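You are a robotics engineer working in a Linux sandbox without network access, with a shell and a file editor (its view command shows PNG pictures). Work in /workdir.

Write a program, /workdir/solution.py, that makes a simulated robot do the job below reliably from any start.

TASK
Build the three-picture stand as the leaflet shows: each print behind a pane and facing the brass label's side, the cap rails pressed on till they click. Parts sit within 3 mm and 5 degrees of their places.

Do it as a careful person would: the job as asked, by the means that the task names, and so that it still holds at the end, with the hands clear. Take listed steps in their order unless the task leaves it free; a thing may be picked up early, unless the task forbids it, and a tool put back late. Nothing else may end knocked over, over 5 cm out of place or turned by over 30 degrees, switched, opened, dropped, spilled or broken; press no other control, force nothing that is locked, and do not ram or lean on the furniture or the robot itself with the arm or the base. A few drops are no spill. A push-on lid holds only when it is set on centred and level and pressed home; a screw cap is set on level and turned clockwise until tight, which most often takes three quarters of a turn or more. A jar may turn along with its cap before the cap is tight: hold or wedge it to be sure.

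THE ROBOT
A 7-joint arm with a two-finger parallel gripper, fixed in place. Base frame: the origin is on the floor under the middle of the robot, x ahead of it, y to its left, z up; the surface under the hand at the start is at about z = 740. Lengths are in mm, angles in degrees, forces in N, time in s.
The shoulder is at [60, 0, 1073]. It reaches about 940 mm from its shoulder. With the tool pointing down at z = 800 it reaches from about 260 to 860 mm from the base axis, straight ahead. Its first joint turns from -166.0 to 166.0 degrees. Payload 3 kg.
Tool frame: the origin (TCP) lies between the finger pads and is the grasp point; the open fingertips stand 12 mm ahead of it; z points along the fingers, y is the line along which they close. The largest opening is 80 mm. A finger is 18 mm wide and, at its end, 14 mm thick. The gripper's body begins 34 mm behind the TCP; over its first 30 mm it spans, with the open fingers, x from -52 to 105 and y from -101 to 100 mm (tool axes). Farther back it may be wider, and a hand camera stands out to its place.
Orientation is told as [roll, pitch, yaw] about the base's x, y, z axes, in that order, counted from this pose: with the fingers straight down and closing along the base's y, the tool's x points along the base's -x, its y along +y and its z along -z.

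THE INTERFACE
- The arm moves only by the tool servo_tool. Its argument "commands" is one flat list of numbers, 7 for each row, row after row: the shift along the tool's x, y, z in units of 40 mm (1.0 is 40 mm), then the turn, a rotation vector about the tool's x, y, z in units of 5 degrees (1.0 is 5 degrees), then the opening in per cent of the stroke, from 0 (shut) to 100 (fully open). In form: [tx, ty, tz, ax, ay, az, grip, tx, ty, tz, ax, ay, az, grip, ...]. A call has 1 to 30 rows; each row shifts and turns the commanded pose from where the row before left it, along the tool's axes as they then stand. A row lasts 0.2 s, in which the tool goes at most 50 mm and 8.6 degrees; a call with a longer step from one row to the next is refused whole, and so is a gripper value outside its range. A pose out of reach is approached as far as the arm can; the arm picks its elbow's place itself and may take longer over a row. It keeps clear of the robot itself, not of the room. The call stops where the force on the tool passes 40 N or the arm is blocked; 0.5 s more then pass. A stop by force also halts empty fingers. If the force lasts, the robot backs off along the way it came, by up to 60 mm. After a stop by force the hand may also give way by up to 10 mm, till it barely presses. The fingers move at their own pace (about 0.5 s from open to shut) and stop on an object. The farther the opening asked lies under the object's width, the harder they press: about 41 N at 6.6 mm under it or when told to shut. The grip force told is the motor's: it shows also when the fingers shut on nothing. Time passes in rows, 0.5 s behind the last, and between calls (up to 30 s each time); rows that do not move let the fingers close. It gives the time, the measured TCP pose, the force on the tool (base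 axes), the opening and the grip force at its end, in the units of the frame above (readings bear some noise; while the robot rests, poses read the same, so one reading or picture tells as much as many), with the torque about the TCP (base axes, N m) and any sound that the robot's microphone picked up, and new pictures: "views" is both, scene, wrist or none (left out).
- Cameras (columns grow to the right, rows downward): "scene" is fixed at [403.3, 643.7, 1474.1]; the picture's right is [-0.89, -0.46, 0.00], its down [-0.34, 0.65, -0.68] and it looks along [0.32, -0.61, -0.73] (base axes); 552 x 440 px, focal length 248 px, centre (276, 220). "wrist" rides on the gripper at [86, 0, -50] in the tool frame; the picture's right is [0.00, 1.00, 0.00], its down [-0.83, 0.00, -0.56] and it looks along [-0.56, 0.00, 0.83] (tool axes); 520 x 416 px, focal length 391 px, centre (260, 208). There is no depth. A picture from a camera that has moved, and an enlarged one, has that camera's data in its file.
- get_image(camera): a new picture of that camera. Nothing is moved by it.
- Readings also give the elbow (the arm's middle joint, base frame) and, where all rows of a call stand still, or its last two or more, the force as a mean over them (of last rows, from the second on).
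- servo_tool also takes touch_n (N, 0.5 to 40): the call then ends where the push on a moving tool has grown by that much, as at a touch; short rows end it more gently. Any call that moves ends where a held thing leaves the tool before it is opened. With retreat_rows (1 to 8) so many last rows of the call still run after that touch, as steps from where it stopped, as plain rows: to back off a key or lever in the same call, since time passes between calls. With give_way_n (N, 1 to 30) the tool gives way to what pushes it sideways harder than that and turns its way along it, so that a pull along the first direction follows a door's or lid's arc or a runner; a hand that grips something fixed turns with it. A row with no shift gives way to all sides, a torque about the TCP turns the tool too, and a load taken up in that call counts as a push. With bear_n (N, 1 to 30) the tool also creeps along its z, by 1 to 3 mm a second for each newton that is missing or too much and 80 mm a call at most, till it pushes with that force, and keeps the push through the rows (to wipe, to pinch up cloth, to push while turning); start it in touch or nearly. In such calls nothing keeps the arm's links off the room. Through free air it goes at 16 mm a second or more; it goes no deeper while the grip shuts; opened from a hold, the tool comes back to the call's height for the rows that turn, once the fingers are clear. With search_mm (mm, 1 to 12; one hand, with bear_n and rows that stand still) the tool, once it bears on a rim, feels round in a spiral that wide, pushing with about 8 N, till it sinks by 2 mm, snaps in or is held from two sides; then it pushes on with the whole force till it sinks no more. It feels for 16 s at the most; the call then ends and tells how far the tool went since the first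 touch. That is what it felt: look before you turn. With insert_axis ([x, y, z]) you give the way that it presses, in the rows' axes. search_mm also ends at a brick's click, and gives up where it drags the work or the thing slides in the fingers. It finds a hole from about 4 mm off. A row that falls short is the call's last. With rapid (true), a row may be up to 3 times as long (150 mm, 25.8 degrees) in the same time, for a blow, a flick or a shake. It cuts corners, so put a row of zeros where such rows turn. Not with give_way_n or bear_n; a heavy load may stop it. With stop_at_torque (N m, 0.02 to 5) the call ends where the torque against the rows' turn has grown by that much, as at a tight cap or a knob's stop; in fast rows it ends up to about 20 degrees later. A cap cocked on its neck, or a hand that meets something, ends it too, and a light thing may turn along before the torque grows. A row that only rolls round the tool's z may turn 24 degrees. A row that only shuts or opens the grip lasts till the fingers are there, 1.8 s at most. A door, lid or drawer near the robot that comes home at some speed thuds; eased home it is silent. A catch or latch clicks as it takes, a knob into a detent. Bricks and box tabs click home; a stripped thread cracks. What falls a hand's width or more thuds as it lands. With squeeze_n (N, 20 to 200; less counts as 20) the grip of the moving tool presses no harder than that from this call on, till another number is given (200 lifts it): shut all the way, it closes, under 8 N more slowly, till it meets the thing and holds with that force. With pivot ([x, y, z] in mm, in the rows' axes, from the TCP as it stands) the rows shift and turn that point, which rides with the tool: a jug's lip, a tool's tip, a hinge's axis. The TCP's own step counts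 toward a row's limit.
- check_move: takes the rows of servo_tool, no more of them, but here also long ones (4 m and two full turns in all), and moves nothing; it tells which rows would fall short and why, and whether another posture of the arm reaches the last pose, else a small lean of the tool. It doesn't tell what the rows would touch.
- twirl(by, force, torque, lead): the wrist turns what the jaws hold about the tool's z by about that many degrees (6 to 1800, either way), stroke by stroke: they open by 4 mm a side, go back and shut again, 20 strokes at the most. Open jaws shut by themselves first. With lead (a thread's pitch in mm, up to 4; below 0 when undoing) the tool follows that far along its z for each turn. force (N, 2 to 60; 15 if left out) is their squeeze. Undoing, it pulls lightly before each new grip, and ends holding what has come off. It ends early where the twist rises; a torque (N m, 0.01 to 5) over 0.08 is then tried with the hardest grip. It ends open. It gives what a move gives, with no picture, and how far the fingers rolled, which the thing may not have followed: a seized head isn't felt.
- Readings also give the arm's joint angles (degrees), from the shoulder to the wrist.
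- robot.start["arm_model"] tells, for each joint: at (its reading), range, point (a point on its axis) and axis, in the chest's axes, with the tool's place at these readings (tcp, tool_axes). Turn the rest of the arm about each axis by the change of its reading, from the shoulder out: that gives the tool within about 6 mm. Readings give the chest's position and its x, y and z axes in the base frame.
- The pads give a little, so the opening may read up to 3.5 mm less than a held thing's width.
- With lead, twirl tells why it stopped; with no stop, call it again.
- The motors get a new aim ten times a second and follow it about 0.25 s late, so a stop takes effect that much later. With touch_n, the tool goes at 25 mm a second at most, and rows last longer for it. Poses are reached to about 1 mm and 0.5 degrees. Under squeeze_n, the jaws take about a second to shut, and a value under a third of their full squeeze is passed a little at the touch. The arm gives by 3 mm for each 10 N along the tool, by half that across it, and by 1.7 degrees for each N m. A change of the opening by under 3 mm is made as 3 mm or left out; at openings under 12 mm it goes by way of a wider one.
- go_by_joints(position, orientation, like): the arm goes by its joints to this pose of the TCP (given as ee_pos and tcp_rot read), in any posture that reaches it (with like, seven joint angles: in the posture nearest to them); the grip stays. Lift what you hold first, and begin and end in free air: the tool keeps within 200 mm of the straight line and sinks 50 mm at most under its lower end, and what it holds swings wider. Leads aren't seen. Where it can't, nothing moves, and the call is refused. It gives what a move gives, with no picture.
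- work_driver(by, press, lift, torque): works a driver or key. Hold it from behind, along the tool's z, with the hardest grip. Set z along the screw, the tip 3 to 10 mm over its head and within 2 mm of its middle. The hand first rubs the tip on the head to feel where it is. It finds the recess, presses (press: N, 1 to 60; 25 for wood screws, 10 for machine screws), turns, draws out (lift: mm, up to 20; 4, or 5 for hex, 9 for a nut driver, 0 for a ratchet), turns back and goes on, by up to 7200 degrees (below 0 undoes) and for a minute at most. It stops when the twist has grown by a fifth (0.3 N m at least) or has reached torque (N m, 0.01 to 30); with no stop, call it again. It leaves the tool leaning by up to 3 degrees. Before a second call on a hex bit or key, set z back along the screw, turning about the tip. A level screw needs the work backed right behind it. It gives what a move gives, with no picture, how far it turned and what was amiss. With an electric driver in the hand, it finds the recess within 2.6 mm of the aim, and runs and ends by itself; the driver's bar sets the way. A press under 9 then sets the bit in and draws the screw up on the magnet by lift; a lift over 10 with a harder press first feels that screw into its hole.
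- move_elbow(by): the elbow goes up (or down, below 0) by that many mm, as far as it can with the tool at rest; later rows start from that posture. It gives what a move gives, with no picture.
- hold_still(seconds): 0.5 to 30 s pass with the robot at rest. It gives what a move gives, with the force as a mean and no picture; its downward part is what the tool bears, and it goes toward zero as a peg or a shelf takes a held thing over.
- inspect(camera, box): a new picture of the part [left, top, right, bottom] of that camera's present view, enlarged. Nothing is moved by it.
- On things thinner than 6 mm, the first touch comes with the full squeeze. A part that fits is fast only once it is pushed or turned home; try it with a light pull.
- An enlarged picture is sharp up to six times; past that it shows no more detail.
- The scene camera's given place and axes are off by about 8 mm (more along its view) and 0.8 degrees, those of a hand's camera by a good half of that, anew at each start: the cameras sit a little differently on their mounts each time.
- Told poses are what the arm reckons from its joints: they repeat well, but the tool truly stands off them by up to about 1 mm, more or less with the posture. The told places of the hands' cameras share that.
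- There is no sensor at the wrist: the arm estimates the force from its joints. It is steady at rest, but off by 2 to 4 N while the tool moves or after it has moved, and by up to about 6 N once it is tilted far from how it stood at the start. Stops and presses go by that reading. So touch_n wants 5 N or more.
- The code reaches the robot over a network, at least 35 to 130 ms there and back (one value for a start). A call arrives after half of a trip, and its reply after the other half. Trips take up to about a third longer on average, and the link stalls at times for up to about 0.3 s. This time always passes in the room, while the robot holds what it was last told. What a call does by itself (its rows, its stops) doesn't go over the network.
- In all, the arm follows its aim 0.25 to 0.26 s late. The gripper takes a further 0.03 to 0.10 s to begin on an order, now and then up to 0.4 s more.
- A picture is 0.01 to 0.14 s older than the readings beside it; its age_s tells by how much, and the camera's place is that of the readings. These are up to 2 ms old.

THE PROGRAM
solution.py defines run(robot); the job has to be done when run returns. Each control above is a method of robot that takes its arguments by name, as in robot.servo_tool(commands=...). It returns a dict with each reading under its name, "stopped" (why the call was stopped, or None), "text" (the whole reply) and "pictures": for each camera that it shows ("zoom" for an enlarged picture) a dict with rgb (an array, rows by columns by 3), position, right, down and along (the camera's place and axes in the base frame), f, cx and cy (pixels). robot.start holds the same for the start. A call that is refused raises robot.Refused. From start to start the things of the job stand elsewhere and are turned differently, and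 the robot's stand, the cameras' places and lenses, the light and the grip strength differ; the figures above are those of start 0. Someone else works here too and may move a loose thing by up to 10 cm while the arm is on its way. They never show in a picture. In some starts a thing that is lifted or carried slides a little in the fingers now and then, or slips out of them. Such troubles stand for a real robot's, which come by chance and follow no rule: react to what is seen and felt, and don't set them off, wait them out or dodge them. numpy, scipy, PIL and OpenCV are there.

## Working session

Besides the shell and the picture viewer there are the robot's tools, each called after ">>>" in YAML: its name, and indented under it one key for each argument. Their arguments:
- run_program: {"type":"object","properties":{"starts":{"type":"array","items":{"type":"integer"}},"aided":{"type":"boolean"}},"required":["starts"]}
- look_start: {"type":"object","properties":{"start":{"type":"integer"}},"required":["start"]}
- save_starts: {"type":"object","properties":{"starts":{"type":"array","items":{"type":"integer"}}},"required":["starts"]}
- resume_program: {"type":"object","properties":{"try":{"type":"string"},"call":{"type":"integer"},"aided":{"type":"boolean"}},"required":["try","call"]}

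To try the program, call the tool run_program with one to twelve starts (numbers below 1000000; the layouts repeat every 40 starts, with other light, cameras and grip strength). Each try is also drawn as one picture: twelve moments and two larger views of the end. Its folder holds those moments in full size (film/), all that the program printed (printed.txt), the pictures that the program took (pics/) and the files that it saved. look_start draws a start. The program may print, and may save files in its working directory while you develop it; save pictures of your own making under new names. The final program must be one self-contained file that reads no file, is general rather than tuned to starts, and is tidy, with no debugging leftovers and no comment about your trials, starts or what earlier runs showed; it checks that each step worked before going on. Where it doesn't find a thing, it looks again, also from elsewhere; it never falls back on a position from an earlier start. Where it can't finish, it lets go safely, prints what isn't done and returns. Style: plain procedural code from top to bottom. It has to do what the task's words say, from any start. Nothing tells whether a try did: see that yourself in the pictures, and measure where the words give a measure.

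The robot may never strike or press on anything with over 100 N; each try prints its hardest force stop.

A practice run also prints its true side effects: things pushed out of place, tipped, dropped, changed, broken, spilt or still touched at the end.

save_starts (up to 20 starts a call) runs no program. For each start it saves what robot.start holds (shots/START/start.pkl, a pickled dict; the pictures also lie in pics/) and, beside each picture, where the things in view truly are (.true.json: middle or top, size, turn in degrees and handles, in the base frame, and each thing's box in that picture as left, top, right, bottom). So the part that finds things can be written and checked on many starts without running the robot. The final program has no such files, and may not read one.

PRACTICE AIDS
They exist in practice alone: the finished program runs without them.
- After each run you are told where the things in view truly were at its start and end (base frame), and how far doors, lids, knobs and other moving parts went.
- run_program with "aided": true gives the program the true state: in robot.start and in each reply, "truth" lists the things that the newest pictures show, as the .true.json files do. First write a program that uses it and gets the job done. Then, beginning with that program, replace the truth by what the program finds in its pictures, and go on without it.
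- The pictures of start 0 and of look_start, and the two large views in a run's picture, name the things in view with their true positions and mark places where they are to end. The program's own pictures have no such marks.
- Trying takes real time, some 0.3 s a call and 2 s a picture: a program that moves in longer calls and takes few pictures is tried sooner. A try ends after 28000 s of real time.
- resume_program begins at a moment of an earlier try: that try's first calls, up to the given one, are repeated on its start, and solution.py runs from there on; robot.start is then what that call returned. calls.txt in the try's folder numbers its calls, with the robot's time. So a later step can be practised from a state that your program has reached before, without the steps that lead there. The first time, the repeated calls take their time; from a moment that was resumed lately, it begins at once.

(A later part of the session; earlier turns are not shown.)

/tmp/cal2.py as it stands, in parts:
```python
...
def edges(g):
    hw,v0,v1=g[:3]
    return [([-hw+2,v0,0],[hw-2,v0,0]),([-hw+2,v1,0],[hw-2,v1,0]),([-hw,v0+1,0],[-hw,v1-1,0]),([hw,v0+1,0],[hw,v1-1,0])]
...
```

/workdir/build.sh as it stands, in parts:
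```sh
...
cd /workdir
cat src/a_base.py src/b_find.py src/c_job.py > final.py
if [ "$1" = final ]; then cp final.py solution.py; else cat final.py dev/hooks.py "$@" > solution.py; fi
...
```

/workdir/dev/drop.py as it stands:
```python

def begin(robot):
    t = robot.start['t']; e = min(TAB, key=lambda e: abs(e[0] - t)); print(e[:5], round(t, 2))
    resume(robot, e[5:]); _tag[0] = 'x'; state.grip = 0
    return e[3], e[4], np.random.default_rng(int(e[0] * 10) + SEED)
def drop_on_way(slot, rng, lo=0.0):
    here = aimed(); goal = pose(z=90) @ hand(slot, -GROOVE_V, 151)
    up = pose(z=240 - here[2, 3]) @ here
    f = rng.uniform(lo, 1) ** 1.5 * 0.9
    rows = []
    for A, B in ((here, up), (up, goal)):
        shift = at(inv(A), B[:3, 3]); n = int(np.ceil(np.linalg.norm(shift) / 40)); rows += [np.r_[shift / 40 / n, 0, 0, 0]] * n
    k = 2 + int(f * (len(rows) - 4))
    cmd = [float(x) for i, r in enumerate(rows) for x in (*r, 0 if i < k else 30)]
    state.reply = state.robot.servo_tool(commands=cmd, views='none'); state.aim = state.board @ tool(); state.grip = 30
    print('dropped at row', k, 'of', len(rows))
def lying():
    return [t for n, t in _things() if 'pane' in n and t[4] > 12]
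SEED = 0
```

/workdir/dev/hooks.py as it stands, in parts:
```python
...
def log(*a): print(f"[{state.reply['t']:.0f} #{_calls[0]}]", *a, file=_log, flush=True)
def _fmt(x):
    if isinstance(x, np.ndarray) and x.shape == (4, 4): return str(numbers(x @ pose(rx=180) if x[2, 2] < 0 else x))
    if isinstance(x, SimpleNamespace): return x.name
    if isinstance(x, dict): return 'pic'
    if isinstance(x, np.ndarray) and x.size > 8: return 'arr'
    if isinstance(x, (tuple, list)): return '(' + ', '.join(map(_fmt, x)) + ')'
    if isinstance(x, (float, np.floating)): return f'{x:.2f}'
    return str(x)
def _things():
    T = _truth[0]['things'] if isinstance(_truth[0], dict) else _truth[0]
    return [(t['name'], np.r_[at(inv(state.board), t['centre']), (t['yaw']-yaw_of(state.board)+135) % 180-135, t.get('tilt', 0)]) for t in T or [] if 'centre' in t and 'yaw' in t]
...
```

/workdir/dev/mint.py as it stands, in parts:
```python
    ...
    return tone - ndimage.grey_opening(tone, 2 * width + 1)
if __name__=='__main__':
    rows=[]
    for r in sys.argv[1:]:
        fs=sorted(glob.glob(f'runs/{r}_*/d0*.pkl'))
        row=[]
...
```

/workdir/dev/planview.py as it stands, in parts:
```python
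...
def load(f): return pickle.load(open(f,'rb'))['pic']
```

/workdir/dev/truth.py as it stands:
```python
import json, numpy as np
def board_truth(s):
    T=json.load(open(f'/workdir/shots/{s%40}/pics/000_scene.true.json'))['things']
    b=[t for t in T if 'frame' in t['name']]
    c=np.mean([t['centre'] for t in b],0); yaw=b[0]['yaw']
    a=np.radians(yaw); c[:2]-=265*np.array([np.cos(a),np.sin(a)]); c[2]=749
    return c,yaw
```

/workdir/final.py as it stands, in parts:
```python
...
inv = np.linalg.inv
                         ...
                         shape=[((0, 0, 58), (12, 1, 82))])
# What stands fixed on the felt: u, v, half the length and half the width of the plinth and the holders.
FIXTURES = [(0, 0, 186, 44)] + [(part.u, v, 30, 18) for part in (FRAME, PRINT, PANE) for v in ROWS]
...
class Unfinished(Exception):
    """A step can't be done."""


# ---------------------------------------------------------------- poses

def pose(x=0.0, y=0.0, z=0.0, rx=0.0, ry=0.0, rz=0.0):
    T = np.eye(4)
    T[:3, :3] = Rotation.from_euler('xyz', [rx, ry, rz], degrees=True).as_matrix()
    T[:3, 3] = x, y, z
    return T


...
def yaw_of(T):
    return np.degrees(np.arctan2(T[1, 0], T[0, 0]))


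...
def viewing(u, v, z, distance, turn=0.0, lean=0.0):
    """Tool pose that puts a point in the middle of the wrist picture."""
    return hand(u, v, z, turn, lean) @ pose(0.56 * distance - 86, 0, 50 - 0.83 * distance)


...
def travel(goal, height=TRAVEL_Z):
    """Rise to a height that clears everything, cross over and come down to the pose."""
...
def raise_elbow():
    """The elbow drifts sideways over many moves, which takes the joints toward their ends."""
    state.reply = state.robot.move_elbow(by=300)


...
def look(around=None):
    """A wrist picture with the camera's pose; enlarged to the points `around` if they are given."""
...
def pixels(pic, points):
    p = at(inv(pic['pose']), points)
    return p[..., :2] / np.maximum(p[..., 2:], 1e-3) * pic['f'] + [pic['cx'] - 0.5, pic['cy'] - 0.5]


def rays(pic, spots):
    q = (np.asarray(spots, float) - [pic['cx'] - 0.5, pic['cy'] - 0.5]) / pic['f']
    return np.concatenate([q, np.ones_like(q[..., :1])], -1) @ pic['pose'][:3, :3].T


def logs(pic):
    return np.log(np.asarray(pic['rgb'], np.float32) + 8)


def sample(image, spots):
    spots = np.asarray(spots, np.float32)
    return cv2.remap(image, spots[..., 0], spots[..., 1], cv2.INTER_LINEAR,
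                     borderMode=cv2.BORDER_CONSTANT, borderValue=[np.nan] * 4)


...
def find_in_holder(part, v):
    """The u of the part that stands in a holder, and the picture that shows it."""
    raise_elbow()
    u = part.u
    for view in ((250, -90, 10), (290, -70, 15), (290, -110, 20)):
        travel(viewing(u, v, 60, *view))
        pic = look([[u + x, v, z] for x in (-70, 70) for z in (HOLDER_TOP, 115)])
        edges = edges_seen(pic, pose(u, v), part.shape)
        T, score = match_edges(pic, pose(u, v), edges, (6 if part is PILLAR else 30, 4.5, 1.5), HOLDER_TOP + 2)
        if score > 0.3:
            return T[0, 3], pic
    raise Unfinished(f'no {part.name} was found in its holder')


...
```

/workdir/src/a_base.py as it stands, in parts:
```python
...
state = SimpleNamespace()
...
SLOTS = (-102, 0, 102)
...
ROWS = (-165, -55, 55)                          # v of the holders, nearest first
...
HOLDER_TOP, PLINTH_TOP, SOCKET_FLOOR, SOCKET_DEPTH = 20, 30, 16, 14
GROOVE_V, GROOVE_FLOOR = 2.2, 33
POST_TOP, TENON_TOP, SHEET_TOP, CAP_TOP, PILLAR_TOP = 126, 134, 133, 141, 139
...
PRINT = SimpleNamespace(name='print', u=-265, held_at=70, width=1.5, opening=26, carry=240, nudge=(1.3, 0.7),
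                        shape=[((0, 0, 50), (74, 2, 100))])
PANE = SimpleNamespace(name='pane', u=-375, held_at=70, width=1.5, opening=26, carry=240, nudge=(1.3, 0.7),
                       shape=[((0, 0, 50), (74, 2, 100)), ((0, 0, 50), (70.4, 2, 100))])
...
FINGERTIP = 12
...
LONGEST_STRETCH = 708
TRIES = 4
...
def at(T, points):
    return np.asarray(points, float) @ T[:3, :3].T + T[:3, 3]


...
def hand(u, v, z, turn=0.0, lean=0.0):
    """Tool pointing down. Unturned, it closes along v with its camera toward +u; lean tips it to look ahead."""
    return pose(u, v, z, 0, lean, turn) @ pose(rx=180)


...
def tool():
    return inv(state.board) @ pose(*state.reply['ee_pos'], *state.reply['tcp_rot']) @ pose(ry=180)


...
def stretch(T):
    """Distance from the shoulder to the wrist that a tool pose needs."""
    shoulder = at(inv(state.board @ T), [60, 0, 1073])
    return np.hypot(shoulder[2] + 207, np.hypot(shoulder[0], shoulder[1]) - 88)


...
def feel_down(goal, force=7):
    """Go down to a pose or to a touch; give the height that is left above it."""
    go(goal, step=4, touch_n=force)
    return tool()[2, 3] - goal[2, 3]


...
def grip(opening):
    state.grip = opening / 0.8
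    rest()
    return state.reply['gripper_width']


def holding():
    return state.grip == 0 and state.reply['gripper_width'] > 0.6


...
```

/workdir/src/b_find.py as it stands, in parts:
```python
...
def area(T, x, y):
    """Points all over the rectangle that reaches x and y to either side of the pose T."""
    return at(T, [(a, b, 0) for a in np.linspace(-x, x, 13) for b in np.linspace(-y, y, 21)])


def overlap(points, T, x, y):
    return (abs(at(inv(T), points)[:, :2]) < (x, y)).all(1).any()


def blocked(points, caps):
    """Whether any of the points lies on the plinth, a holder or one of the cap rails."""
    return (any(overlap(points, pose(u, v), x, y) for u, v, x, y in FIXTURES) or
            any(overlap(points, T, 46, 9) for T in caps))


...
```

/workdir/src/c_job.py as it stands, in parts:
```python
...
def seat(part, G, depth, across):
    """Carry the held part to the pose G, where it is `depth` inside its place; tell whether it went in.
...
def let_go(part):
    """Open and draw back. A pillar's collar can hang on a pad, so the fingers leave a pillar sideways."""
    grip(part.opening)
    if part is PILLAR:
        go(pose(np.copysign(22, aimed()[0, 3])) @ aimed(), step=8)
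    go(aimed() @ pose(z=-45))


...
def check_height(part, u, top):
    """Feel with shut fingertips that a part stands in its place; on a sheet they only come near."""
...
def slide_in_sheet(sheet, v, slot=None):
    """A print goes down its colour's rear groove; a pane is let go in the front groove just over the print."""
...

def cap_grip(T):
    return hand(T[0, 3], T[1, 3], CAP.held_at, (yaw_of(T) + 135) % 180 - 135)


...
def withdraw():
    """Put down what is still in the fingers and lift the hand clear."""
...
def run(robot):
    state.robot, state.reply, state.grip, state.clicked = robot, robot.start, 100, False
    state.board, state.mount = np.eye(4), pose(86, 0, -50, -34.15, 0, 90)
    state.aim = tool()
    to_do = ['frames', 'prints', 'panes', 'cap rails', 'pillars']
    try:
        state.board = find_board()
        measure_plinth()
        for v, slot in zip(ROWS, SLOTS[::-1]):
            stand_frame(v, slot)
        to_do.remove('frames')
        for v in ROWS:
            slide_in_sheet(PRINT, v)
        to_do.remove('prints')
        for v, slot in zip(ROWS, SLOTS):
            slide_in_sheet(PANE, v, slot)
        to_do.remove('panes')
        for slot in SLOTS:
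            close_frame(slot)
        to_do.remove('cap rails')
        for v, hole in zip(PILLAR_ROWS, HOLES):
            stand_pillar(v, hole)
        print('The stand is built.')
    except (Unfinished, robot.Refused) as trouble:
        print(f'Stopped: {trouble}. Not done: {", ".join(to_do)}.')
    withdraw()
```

View /tmp/m.png

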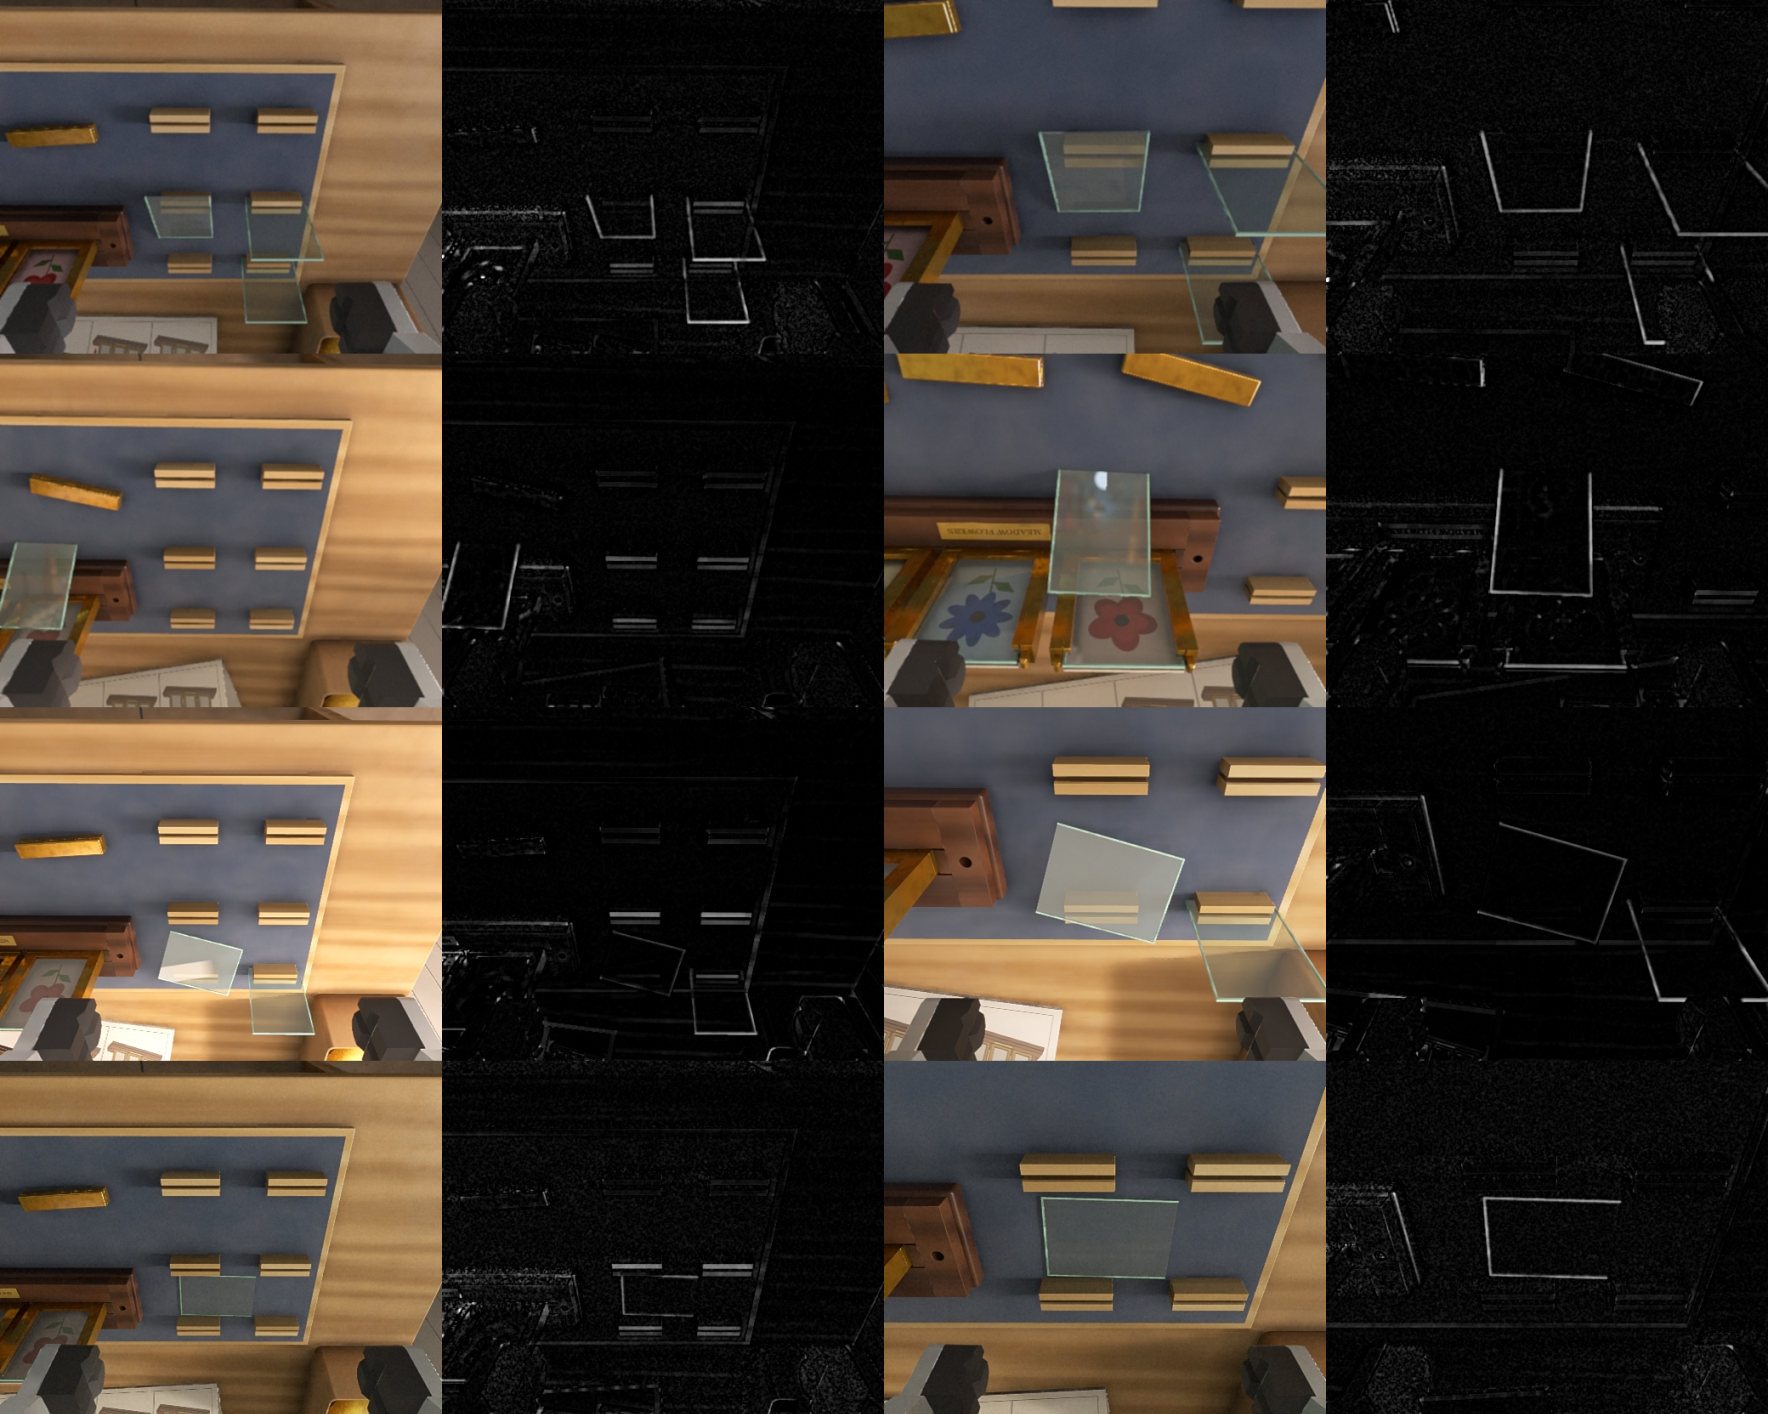

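```bash
cd /workdir && python3 - <<'E'
import numpy as np,glob,pickle
np.set_printoptions(suppress=True,precision=0,linewidth=200)
for r in ('061_start140','063_start140','058_start133','058_start137'):
    J=np.load(f'runs/{r}/joints.npy') if glob.glob(f'runs/{r}/joints.npy') else None
    if J is None: continue
    print(r, J[:,1:].min(0), J[:,1:].max(0))
    print(J[[2,4,7,10,13,16,19,22,25]])
d=pickle.load(open('shots/0/start.pkl','rb'))
print(d['arm_model'])
import json
from collections import Counter
import sys; sys.path.insert(0,'dev')
from truth import board_truth
print(Counter((tuple(np.round(board_truth(s)[0][:2])),board_truth(s)[1]) for s in range(40)))
E
```

```text
061_start140 [  25.  -15.  -37.   49.  -33.    6. -122.] [133.  75.  49. 158.  64.  70.  74.]
[[  5.  58.  -2.   1. 124.   0.  57.  14.]
 [  9.  61.  23.  -2. 110.   1.  47.  74.]
 [ 13.  50.  32.   6.  93.  -0.  70.  11.]
 [ 21.  28.  25.  18. 108. -10.  48. -84.]
 [ 24.  30.  20.  20. 107.  -8.  54. -81.]
 [ 29.  52.  31.  13.  97. -33.  66. -53.]
 [ 34.  32. -15.  -7. 158.   4.  28. -23.]
 [ 38.  34.   8.  -1. 140.   0.  32. -12.]
 [ 43.  34.  11.  -0. 141.   0.  29. -12.]]
058_start133 [   9.   -7.  -11.   53.  -39.   17. -128.] [ 86.  67.  33. 149.  14.  69.  67.]
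[[  5.  41.  -5.   6. 128.   1.  57.   2.]
 [  9.  46.  20.   5. 115.  -2.  45.  67.]
 [ 14.  36.  30.  13.  97.  -6.  69.   6.]
 [ 21.  13.  27.  24. 107. -14.  49. -91.]
 [ 24.  15.  20.  27. 108. -11.  54. -88.]
 [ 29.  38.  27.  19. 106. -39.  60. -57.]
 [ 35.  12.  -7.   1. 149.  11.  30. -41.]
 [ 39.  16.  12.   6. 135.  -2.  33. -21.]
 [ 44.  16.  14.   6. 135.  -3.  31. -21.]]
058_start137 [   1.  -29.  -17.   73.  -45.    6. -124.] [ 78.  57.  66. 169.  22.  60.  76.]
[[  5.  58. -21.  -2. 145.  -1.  56.  12.]
 [  9.  54.   7.   4. 134.  -1.  38.  74.]
 [ 14.  49.  14.   5. 120.   1.  60.   8.]
 [ 21.  28.  10.  12. 131.  -3.  39. -93.]
 [ 24.  31.   2.  15. 130.  -1.  47. -89.]
 [ 28.  48.  13.  16. 124. -34.  56. -50.]
 [ 34.  25. -29. -17. 169.  -4.  31. -32.]
 [ 38.  31.  -3.  -8. 156.  -0.  27. -22.]
 [ 42.  31.   5.  -7. 156.   2.  19. -24.]]
{'at': [16.71, -22.0, -43.06, 144.09, -18.49, 53.82, -13.06], 'range': [[-164.0, 164.0], [-99.0, 99.0], [-164.0, 164.0], [6.0, 174.0], [-164.0, 164.0], [-33.0, 179.0], [-209.0, 119.0]], 'point': [[60.0, 0.0, 0.0], [60.0, 0.0, 0.0], [-53.4, -34.0, 293.0], [16.3, -71.9, 315.6], [357.4, -177.8, 152.0], [357.4, -177.8, 152.0], [443.1, -197.6, 45.0]], 'axis': [[0.0, 0.0, 1.0], [-0.2875, 0.9578, 0.0], [-0.3588, -0.1077, 0.9272], [0.3963, 0.8818, 0.2558], [0.7863, -0.1822, -0.5904], [0.2256, 0.9742, -0.0001], [0.0, -0.0001, -1.0]], 'slides': [False, False, False, False, False, False, False], 'tcp': [443.1, -197.7, -55.0], 'tool_axes': [[-1.0, -0.0004, 0.0], [-0.0004, 1.0, -0.0001], [0.0, -0.0001, -1.0]]}
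Counter({((np.float64(383.0), np.float64(503.0)), -45.0): 8, ((np.float64(348.0), np.float64(468.0)), -45.0): 6, ((np.float64(454.0), np.float64(503.0)), -45.0): 5, ((np.float64(348.0), np.float64(397.0)), -45.0): 4, ((np.float64(313.0), np.float64(433.0)), -45.0): 3, ((np.float64(383.0), np.float64(433.0)), -45.0): 3, ((np.float64(419.0), np.float64(468.0)), -45.0): 3, ((np.float64(454.0), np.float64(433.0)), -45.0): 2, ((np.float64(627.0), np.float64(85.0)), -90.0): 1, ((np.float64(454.0), np.float64(362.0)), -45.0): 1, ((np.float64(115.0), np.float64(527.0)), 0.0): 1, ((np.float64(419.0), np.float64(397.0)), -45.0): 1, ((np.float64(527.0), np.float64(85.0)), -90.0): 1, ((np.float64(65.0), np.float64(577.0)), 0.0): 1})
```

```bash
cd /workdir && cat > dev/fallen.py <<'E'
import sys,pickle,glob,time
sys.path.insert(0,'/workdir')
import numpy as np, cv2
from final import *
np.set_printoptions(suppress=True,precision=1,linewidth=200)
PANE_RIM = np.array([np.linspace(a, b, 10) for a, b in (((-36.1, 0, 8), (-36.1, 0, 98)), ((36.1, 0, 8), (36.1, 0, 98)),
                                                        ((-33, 0, 99.1), (33, 0, 99.1)))])
def minty(pic):
    colour = ndimage.gaussian_filter(logs(pic), (0.7, 0.7, 0))
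    tone = colour @ [-0.65, 1, -0.1]
    lines = tone - ndimage.grey_opening(tone, 7)
    green = colour[...,1]-colour[...,0]
    return np.float32(np.clip(lines / 0.08 - 0.5, 0, 1.5) * np.clip((green-np.percentile(green,90)+0.25)/0.15,0,1))

def fit_pane(pics, near=None):
    random, images = np.random.default_rng(0), [minty(pic) for pic in pics]
    count = 30000
    rows, columns = np.nonzero(images[0] > 0.8)
    ray = rays(pics[0], np.c_[columns, rows][random.integers(len(rows), size=count)])
    eye = pics[0]['pose'][:3, 3]
    spots = eye + ray * ((random.uniform(0, 60, count) - eye[2]) / ray[:, 2])[:, None]
    turns = Rotation.from_euler('xyz', random.normal(0, (25, 8, 500), (count, 3)) + (90, 0, 0), degrees=True)
    places = spots - turns.apply(PANE_RIM.reshape(-1, 3)[random.integers(30, size=count)] - (0,0,50))
    for spread in np.geomspace(6, 0.15, 24):
        rims = places[:, None] + (PANE_RIM.reshape(-1, 3) - (0,0,50)) @ turns.as_matrix().transpose(0, 2, 1)
        seen=[]
        for pic,image in zip(pics,images):
            soft = ndimage.gaussian_filter(ndimage.maximum_filter(image, 1+2*int(spread*.7)), max(.8,spread*.7))
            seen.append(np.nan_to_num(sample(soft, pixels(pic, rims))).reshape(-1,3,10).mean(2))
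        seen=np.array(seen)
        scores = np.sqrt(seen.mean(0)).mean(1)**2
        best = np.argsort(-scores)[:300]
        T=np.eye(4); T[:3,:3]=turns[best[0]].as_matrix(); T[:3,3]=places[best[0]]; score=scores[best[0]]; s=seen[:,best[0]]
        best=np.repeat(best,30)
        size = spread*random.uniform(0,1,(len(best),1))
        places = places[best] + size*random.normal(0, 1, (len(best), 3))
        turns = turns[best] * Rotation.from_rotvec(size*random.normal(0, 1.2, (len(best), 3)), degrees=True)
    return T, score, s
if __name__=='__main__':
  for r in sys.argv[1:]:
    ds=[pickle.load(open(f,'rb')) for f in sorted(glob.glob(f'runs/{r}_*/d0*.pkl'))]
    tr=open(glob.glob(f'runs/{r}_*/printed.txt')[0]).read().strip().split('\n')[-1]
    print(r,tr)
    for name,sel in (('over0',[0,1]),('over1',[1,0]),('close',[3,4,5])):
        if max(sel)>=len(ds): continue
        t=time.time(); T,score,s=fit_pane([ds[i]['pic'] for i in sel])
        print('  ',name,T[:3,3],'yaw %.1f tilt %.1f roll %.1f'%((yaw_of(T)+135)%180-135,np.degrees(np.arccos(T[2,2])),np.degrees(np.arcsin(T[2,0]))),'score %.2f'%score,s.mean(1),'%.1fs'%(time.time()-t))
    cv2.imwrite(f'/tmp/f{r}.png',np.hstack([np.uint8(minty(d['pic'])*170) for d in ds[:1]+ds[3:5]]))
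E
python3 dev/fallen.py 063 064 065 067 068 069 071 074 066; python3 -c "
import cv2,numpy as np
cv2.imwrite('/tmp/m.png',cv2.resize(np.vstack([cv2.imread(f'/tmp/f{r}.png') for r in ('064','067','068','074')]),None,fx=.7,fy=.7,interpolation=cv2.INTER_AREA))"
```

```text
063 [array([-260.2,  -36.1,   16.9,    1.2,  109. ])]
   over0 [-259.   -34.5   17.9] yaw 1.0 tilt 108.4 roll 0.8 score 1.06 [1.2 0.9] 1.2s
   over1 [-259.   -34.4   17.9] yaw 1.0 tilt 108.4 roll 0.8 score 1.06 [0.9 1.2] 1.1s
   close [-259.3  -34.6   18. ] yaw 1.1 tilt 108.5 roll 0.5 score 1.33 [1.3 1.4 1.3] 1.4s
064 [array([-376.4,   -2.6,   19.7,   -0.1,   90. ])]
   over0 [-404.3  182.9   20.4] yaw 26.2 tilt 63.0 roll -16.2 score 0.91 [1.4 0.5] 1.1s
   over1 [-399.2  187.8   17.1] yaw 15.0 tilt 59.7 roll -9.7 score 0.80 [0.1 1.5] 1.1s
   close [-375.8   -2.9   20.5] yaw 0.3 tilt 90.4 roll 0.1 score 1.18 [1.3 1.3 1. ] 1.4s
065 [array([-87.4, -36.2,  40.5,  -2. ,  36. ])]
   over0 [-86.8 -36.6  40.8] yaw -2.5 tilt 35.7 roll -0.3 score 0.97 [1.  0.9] 1.1s
   over1 [-86.8 -36.6  40.8] yaw -2.5 tilt 35.7 roll -0.3 score 0.97 [0.9 1. ] 1.1s
   close [-87.1 -37.4  41.1] yaw -2.0 tilt 36.5 roll 0.2 score 1.36 [1.3 1.4 1.4] 1.4s
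067 [array([-271.1,   29.6,   15.9, -106. ,   85. ])]
   over0 [-387.5  172.3   28.2] yaw -56.9 tilt 75.1 roll 27.4 score 0.88 [1.2 0.6] 1.0s
   over1 [-396.7  164.    33.4] yaw 25.5 tilt 117.3 roll 15.1 score 0.85 [0.5 1.3] 1.0s
   close [-271.    29.2   16.5] yaw -106.4 tilt 85.3 roll -17.5 score 0.65 [0.6 0.8 0.5] 1.3s
068 [array([-291.1,    4.7,   -0.2,  -91.9,   90. ])]
   over0 [ 56.2 256.2 -32.5] yaw -7.5 tilt 57.8 roll 4.9 score 0.91 [0.6 1.2] 1.0s
   over1 [ 47.3 239.9 -22. ] yaw -125.6 tilt 73.7 roll -27.5 score 0.91 [1.1 0.7] 1.0s
   close [-290.9    5.8    2.4] yaw -91.7 tilt 90.3 roll 0.3 score 1.35 [1.3 1.4 1.4] 1.3s
069 [array([-248.4,  -46.2,   20.7,   -0.1,   90. ])]
   over0 [-249.3  -45.1   20.8] yaw 0.5 tilt 90.2 roll 0.7 score 1.08 [1.1 1.1] 1.0s
   over1 [-249.3  -45.2   20.8] yaw 0.4 tilt 90.1 roll 0.6 score 1.08 [1.1 1.1] 1.0s
   close [-249.3  -45.8   21.8] yaw 0.5 tilt 90.0 roll 0.4 score 1.32 [1.3 1.4 1.3] 1.3s
071 [array([-291.9, -162.9,   37.8,  -90. ,   90. ])]
   over0 [-276.2 -117.1   -2.9] yaw -15.8 tilt 41.0 roll 24.2 score 1.17 [1.4 0.9] 1.0s
   over1 [-291.1 -104.8  -23.4] yaw -13.3 tilt 38.8 roll 21.1 score 1.19 [1.  1.4] 1.0s
   close [-272.7 -140.1   32.7] yaw -4.8 tilt 30.5 roll 7.8 score 0.91 [0.8 1.4 0.6] 1.3s
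074 [array([-98.1, -38.2,  38.8,  -0. ,  40. ])]
   over0 [-99.1 -38.8  39.2] yaw -0.2 tilt 39.8 roll -0.3 score 1.15 [1.2 1.1] 1.0s
   over1 [-99.1 -38.8  39.3] yaw -0.2 tilt 39.7 roll -0.3 score 1.15 [1.1 1.2] 1.0s
   close [-99.3 -39.1  39.7] yaw 0.0 tilt 39.6 roll 0.1 score 1.33 [1.2 1.4 1.4] 1.3s
066 []
   over0 [-396.7  139.4   50.4] yaw 16.8 tilt 119.6 roll 9.2 score 0.74 [1.4 0. ] 1.0s
   over1 [-409.6  172.8   29.9] yaw 13.3 tilt 59.6 roll -7.0 score 0.72 [0.  1.4] 1.0s
```

View /tmp/m.png

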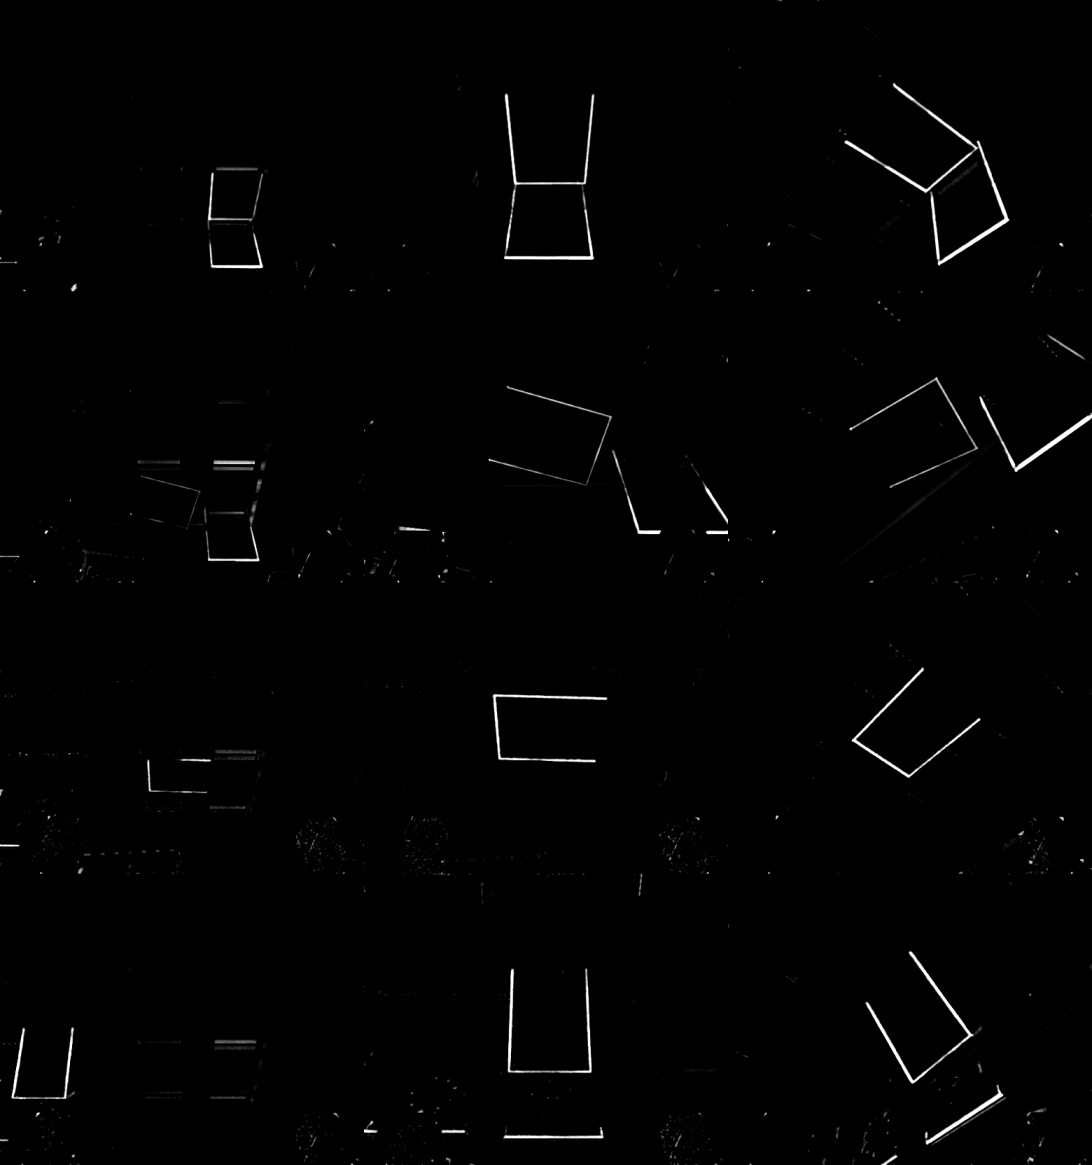

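```bash
cd /workdir && cp -r src src_v4 && python3 - <<'E'
import re
def sub(path, old, new):
    s=open(path).read(); assert s.count(old)==1,(path,old,s.count(old)); open(path,'w').write(s.replace(old,new))
A,B,C='src/a_base.py','src/b_find.py','src/c_job.py'
sub(A,"""# What stands fixed on the felt""","""# A pane that has fallen is held by its side edges. Its sides and its top show as mint lines, given from its middle.
FALLEN_PANE = SimpleNamespace(width=73.5, opening=80, carry=260, nudge=(1.3, 0.7))
PANE_RIM = np.vstack([np.linspace((x, 0, -42), (x, 0, 48), 10) for x in (-36.2, 36.2)] +
                     [np.linspace((-33, 0, 49.2), (33, 0, 49.2), 10)])
# What stands fixed on the felt""")
sub(A,'''    """A step can't be done."""
''','''    """A step can't be done."""


class Missing(Unfinished):
    """A part is not in its holder."""
''')
sub(B,"raise Unfinished(f'no {part.name} was found in its holder')","raise Missing(f'no {part.name} was found in its holder')")
s=open(B).read().rstrip('\n')+'''


def mint_lines(pic):
    """How plainly each pixel lies on a thin mint line, from 0 to 1."""
    colour = ndimage.gaussian_filter(logs(pic), (0.7, 0.7, 0))
    tone, green = colour @ [-0.65, 1, -0.1], colour[..., 1] - colour[..., 0]
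    lines = np.clip((tone - ndimage.grey_opening(tone, 7) - 0.035) / 0.09, 0, 1)
    return np.float32(lines * np.clip((green - np.percentile(green, 90) + 0.25) / 0.15, 0, 1))


def fit_pane(pics):
    """The pose of a lying or leaning pane's middle, and how well its rim shows in the pictures, from 0 to 1.

    Random poses whose rim meets a mint pixel are sifted and scattered, ever more finely.
    """
    random, images, count = np.random.default_rng(0), [mint_lines(pic) for pic in pics], 30000
    plainest = np.argsort(-images[0], axis=None)[random.integers(1500, size=count)]
    lines = rays(pics[0], np.transpose(np.unravel_index(plainest, images[0].shape)[::-1]))
    eye = pics[0]['pose'][:3, 3]
    turns = Rotation.from_euler('xyz', random.normal((90, 0, 0), (25, 8, 500), (count, 3)), degrees=True)
    places = eye + lines * (random.uniform(0, 60, (count, 1)) - eye[2]) / lines[:, 2:]
    places -= turns.apply(random.choice(PANE_RIM, count))
    for spread in np.geomspace(6, 0.15, 24):
        rims = places[:, None] + PANE_RIM @ turns.inv().as_matrix()
        blur = max(0.8, 0.8 * spread)
        seen = [sample(np.minimum(ndimage.gaussian_filter(image, blur) * blur / 0.8, 1), pixels(pic, rims))
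                for pic, image in zip(pics, images)]
        sides = np.nan_to_num(seen).reshape(len(pics), -1, 3, 10).mean(3)
        scores = np.sqrt(sides).mean((0, 2)) ** 2 * (abs(places[:, 1] + 80) < 230) * (abs(places[:, 2] - 25) < 40)
        best = np.repeat(np.argsort(-scores)[:300], 30)
        steps = random.normal(0, spread, (len(best), 6)) * np.tile(np.linspace(0, 1, 30), 300)[:, None]
        places, turns = places[best] + steps[:, :3], turns[best] * Rotation.from_rotvec(steps[:, 3:], degrees=True)
    T = pose(*places[0], *turns[0].as_euler('xyz', degrees=True))
    return T @ pose(rz=180 * (T[2, 1] > 0)) @ pose(y=0.8), scores.max()


def find_fallen_pane():
    """The pose of a fallen pane's middle; its y points away from the face that is up."""
    raise_elbow()
    for u, v, turn in ((-280, -70, -90), (-60, -90, -90), (-280, -70, -20), (-330, -170, -90), (100, -90, -90)):
        travel(viewing(u, v, 15, 360, turn))
        T, score = fit_pane([look()])
        if score > 0.25:
            pics = []
            for turn in (-90, -140, -40):
                travel(viewing(*T[:3, 3], 260, turn))
                pics.append(look())
            T, score = fit_pane(pics)
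            if score > 0.35:
                return T
    raise Unfinished('the fallen pane was not found')
'''
open(B,'w').write(s+'\n\n' if open('src_v4/b_find.py').read().endswith('\n\n') else s)
E
tail -c 200 src_v4/b_find.py | od -c | tail -3; head -c 100 src/c_job.py | od -c | head -3
cat > dev/fallen.py <<'E'
import sys,pickle,glob,time
sys.path.insert(0,'/workdir')
import numpy as np, cv2
from final import *
np.set_printoptions(suppress=True,precision=1,linewidth=200)
for r in sys.argv[1:]:
    ds=[pickle.load(open(f,'rb')) for f in sorted(glob.glob(f'runs/{r}_*/d0*.pkl'))]
    tr=open(glob.glob(f'runs/{r}_*/printed.txt')[0]).read().strip().split('\n')[-1]
    print(r,tr)
    for name,sel in (('over0',[0]),('over1',[1]),('over2',[2]),('close',[3,4,5])):
        if max(sel)>=len(ds): continue
        t=time.time(); T,score=fit_pane([ds[i]['pic'] for i in sel])
        print('  ',name,T[:3,3],'yaw %.1f tilt %.1f roll %.1f'%((yaw_of(T)+135)%180-135,np.degrees(np.arccos(T[2,2])),np.degrees(np.arcsin(T[2,0]))),'score %.2f'%score,'%.1fs'%(time.time()-t))
E
./build.sh && python3 dev/fallen.py 063 064 065 067 068 069 071 074 066
```

```text
0000260   o   l   o   u   r   ]       >       0   .   0   4       e   l
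0000300   s   e       N   o   n   e  \n
0000310
0000000  \n  \n   #       -   -   -   -   -   -   -   -   -   -   -   -
0000020   -   -   -   -   -   -   -   -   -   -   -   -   -   -   -   -
*
862 final.py
063 [array([-260.2,  -36.1,   16.9,    1.2,  109. ])]
   over0 [-409.    41.    15.3] yaw 12.7 tilt 129.6 roll -11.0 score 0.99 0.7s
   over1 [-258.   -40.9   20.7] yaw -0.2 tilt 106.0 roll 0.4 score 0.80 0.7s
   over2 [-51.5   6.1  57.4] yaw 18.0 tilt 52.7 roll 8.8 score 0.47 0.7s
   close [-259.3  -35.1   17.4] yaw 1.2 tilt 108.5 roll -0.5 score 0.95 1.3s
064 [array([-376.4,   -2.6,   19.7,   -0.1,   90. ])]
   over0 [-395.8  141.5   44.2] yaw 11.1 tilt 58.9 roll 6.2 score 0.99 0.7s
   over1 [-87.9 148.1  36.5] yaw -3.6 tilt 122.1 roll 1.6 score 0.93 0.7s
   over2 [75.4 65.4  5.9] yaw -2.3 tilt 48.6 roll 7.6 score 0.42 0.7s
   close [-375.7   -3.1   19.7] yaw 0.2 tilt 90.2 roll -0.1 score 0.86 1.3s
065 [array([-87.4, -36.2,  40.5,  -2. ,  36. ])]
   over0 [-91.7  18.1  -6.7] yaw -115.9 tilt 155.6 roll 20.2 score 0.96 0.7s
   over1 [-86.4 148.9  40.1] yaw -4.7 tilt 121.7 roll 2.5 score 0.91 0.6s
   over2 [-40.3 120.7  54.2] yaw 15.9 tilt 120.4 roll -10.2 score 0.92 0.6s
   close [-87.1 -36.8  40.5] yaw -2.1 tilt 36.5 roll -0.1 score 0.95 1.3s
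067 [array([-271.1,   29.6,   15.9, -106. ,   85. ])]
   over0 [-400.3  147.3   42.3] yaw 12.4 tilt 59.4 roll 7.2 score 0.96 0.7s
   over1 [-119.   140.1   41.2] yaw 4.6 tilt 57.8 roll 3.7 score 0.75 0.6s
   over2 [-45.2  60.9  12.6] yaw 6.9 tilt 50.0 roll 20.1 score 0.42 0.7s
   close [-270.9   29.5   15.6] yaw -106.3 tilt 85.2 roll 17.1 score 0.61 1.3s
068 [array([-291.1,    4.7,   -0.2,  -91.9,   90. ])]
   over0 [-275.1   54.7  -11.7] yaw -6.1 tilt 132.4 roll 3.1 score 0.66 0.6s
   over1 [-94.4 148.3  35.3] yaw 2.4 tilt 122.6 roll -1.4 score 0.95 0.6s
   over2 [-44.7 107.3  61. ] yaw 17.9 tilt 120.3 roll -10.9 score 0.96 0.6s
   close [-291.1    5.8    1.7] yaw -91.7 tilt 90.4 roll 0.2 score 0.94 1.2s
069 [array([-248.4,  -46.2,   20.7,   -0.1,   90. ])]
   over0 [-411.8   61.8   -0.3] yaw 7.8 tilt 49.9 roll 7.0 score 0.99 0.7s
   over1 [-247.6  -51.1   23.6] yaw -0.1 tilt 88.9 roll 1.0 score 0.82 0.6s
   over2 [76.9 58.3 15.9] yaw -4.9 tilt 48.5 roll 11.1 score 0.54 0.6s
   close [-249.3  -45.8   20.9] yaw 0.4 tilt 90.0 roll -0.4 score 0.94 1.3s
071 [array([-291.9, -162.9,   37.8,  -90. ,   90. ])]
   over0 [-294.8 -131.7   19.7] yaw 1.2 tilt 148.9 roll -1.6 score 0.98 0.6s
   over1 [-112.9  111.2   61.3] yaw 5.2 tilt 121.8 roll -3.5 score 1.00 0.6s
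   over2 [-38.1 138.   44.3] yaw 9.2 tilt 58.6 roll 5.7 score 0.98 0.7s
   close [-272.9 -141.2   32.7] yaw -4.6 tilt 30.1 roll -7.5 score 0.57 1.3s
074 [array([-98.1, -38.2,  38.8,  -0. ,  40. ])]
   over0 [-88.9 -22.4  25.7] yaw -5.3 tilt 39.7 roll 4.4 score 0.90 0.7s
   over1 [-105.7   73.1    9.7] yaw 3.6 tilt 50.9 roll 2.8 score 0.89 0.7s
   over2 [-117.8   -8.3   14.1] yaw 11.9 tilt 40.7 roll -9.5 score 0.88 0.7s
   close [-99.3 -38.5  39. ] yaw 0.1 tilt 39.5 roll -0.1 score 0.94 1.3s
066 []
   over0 [-396.9   37.4   20.4] yaw 2.2 tilt 131.3 roll -2.1 score 0.98 0.7s
   over1 [126.5 -17.3  59.7] yaw -41.1 tilt 54.2 roll -2.1 score 0.47 0.7s
   over2 [76.2 56.7 16.5] yaw -3.1 tilt 47.9 roll 10.1 score 0.61 0.7s
```

```bash
cd /workdir && python3 - <<'E'
def sub(path, old, new):
    s=open(path).read(); assert s.count(old)==1,(path,old,s.count(old)); open(path,'w').write(s.replace(old,new))
A,B,C='src/a_base.py','src/b_find.py','src/c_job.py'
s=open(B).read()
s=s[:s.index('def find_fallen_pane')]+'''def view_pane(u, v, z, distance):
    pics = []
    for turn in (-90, -140, -40):
        travel(viewing(u, v, z, distance, turn))
        pics.append(look())
    return fit_pane(pics)


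def find_fallen_pane():
    """The pose of a fallen pane's middle; its y points away from the face that is up."""
    for u, v in ((-300, -50), (-120, -100), (-320, -170), (-220, 50), (80, -100)):
        raise_elbow()
        T, score = view_pane(u, v, 15, 350)
        if score > 0.2:
            T, score = view_pane(*T[:3, 3], 250)
            if score > 0.4:
                return T
    raise Unfinished('the fallen pane was not found')
'''
open(B,'w').write(s)
sub(C,'''def cap_grip(T):''','''def edge_grips(T):
    """Ways to take the fallen pane at the pose T by its side edges, the best first.

    Each is the tool's pose in the pane's frame, the side (1 if the hand's camera is toward the pane's foot)
    and whether the pane can go into its groove in that grip.
    """
    floor = min(0, at(T, PANE_RIM)[:, 2].min() - 1)
    grips = []
    for along, lean, bite, side in product(range(-38, 39, 4), range(0, 41, 10), (6, 3, 0), (1, -1)):
        held = hand(0, 0, along, -90 * side, (90 - lean) * side) @ pose(z=bite + 1 - FINGERTIP)
        G = T @ held
        tips = np.vstack([area(G @ pose(0, y, FINGERTIP), 9, 8) for y in (-48, 48)])
        points = np.vstack([tips, area(G @ pose(z=-31), 35, 104), area(G @ pose(27, 0, -31), 82, 32)])
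        height = points[:, 2]
        if not (height.min() < floor - 1.5 or blocked(points[height < HOLDER_TOP + 1], []) or
                overlap(points[height < PLINTH_TOP + 1], np.eye(4), 186, 44) or
                overlap(points[height < CAP_TOP + 10], np.eye(4), 155, 14) or
                abs(yaw_of(G)) > 140 or stretch(pose(z=30) @ G) > LONGEST_STRETCH):
            goes_in = along > 0 and at(held, [88 * side, 0, -207])[2] > -75
            rank = abs(along - 22) / 8 + abs(lean - 20) / 10 - bite - side - 100 * goes_in
            grips.append((rank, held, side, goes_in))
    return [grip[1:] for grip in sorted(grips, key=lambda grip: grip[0])]


def recover_pane(slot):
    """Pick up a fallen pane, tip the hand till the pane hangs upright and let it slide down its groove.

    If the grip doesn't allow that, the pane is laid across two holders, to be taken afresh.
    """
    depth, level = 25, hand(-150, -130, FALLEN_PANE.carry)
    for _ in range(TRIES):
        T = find_fallen_pane()
        grips = edge_grips(T)
        if not grips:
            raise Unfinished('the fingers find no room beside the fallen pane')
        held, side, goes_in = grips[0]
        taken = take(FALLEN_PANE, T @ held)
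        travel(level, FALLEN_PANE.carry)
        if taken and goes_in and seat(FALLEN_PANE, pose(slot, -GROOVE_V, POST_TOP + 50 - depth) @ held, depth, 5):
            let_go(FALLEN_PANE)
            travel(level, FALLEN_PANE.carry)
            return check_height(PANE, slot, SHEET_TOP)
        travel(level, FALLEN_PANE.carry)
        if holding():
            G = pose((PRINT.u + PANE.u) / 2, ROWS[0], HOLDER_TOP + 3, -90, 0, 90 * side) @ held
            travel(pose(z=25) @ G, FALLEN_PANE.carry)
            feel_down(G)
            let_go(FALLEN_PANE)
    raise Unfinished('the fallen pane could not be brought into its groove')


def cap_grip(T):''')
sub(C,'''        for v, slot in zip(ROWS, SLOTS):
            slide_in_sheet(PANE, v, slot)
''','''        without_pane = []
        for v, slot in zip(ROWS, SLOTS):
            try:
                slide_in_sheet(PANE, v, slot)
            except Missing:
                without_pane.append(slot)
        for slot in without_pane:
            recover_pane(slot)
''')
E
cat > dev/y.py <<'E'

_ffp = find_fallen_pane
def desc(T): return f'{T[:3, 3]} foot {np.degrees(np.arctan2(-T[1, 2], -T[0, 2])):.0f} yaw {(yaw_of(T)+135)%180-135:.1f} tilt {np.degrees(np.arccos(T[2, 2])):.1f} roll {np.degrees(np.arcsin(T[2, 0])):.1f}'
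_fit = fit_pane
def fit_pane(pics):
    T, s = _fit(pics); log('   fit', desc(T), f'{s:.2f}', lying()); _notes.append(f'fit {desc(T)} {s:.2f} {lying()[:1]}'); return T, s
_eg = edge_grips
def edge_grips(T):
    g = _eg(T); _notes.append(f'{len(g)} grips {_fmt(T @ g[0][0])} held {g[0][0][:3, 3]} {g[0][1:]}' if g else 'no grips'); return g
_take = take
def take(part, G):
    r = _take(part, G)
    if part is FALLEN_PANE:
        state.robot.get_image(camera='wrist'); _notes.append(f"take {r} w {state.reply['gripper_width']} in hand {[(at(inv(tool()), t[:3]), t[3:]) for t in lying()]}")
    return r
_lower = lower
def lower(G, start):
    r = _lower(G, start)
    if abs(G[2, 2]) < 0.9 and not any('lowered' in n for n in _notes[-3:]):
        state.robot.get_image(camera='wrist'); _notes.append(f"lowered {r:.1f} {[t for n, t in _things() if 'pane' in n and t[2] > 110]} J {state.reply['joint angles']}")
    return r
FALLEN_PANE.name = 'fallen'
def finish(v, slot):
    try:
        for w, s in zip(ROWS, SLOTS):
            if s > slot: slide_in_sheet(PANE, w, s)
        _notes.clear()
        recover_pane(slot); print('RECOVERED')
    except Unfinished as e: print('FAILED', e)
    withdraw()
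    print(*_notes[:24], sep='\n')
def run(robot):
    v, slot, rng = begin(robot)
    drop_on_way(slot, rng)
    finish(v, slot)
E
./build.sh dev/res.py dev/tab.py dev/drop.py dev/y.py
```

```text
922 final.py
```

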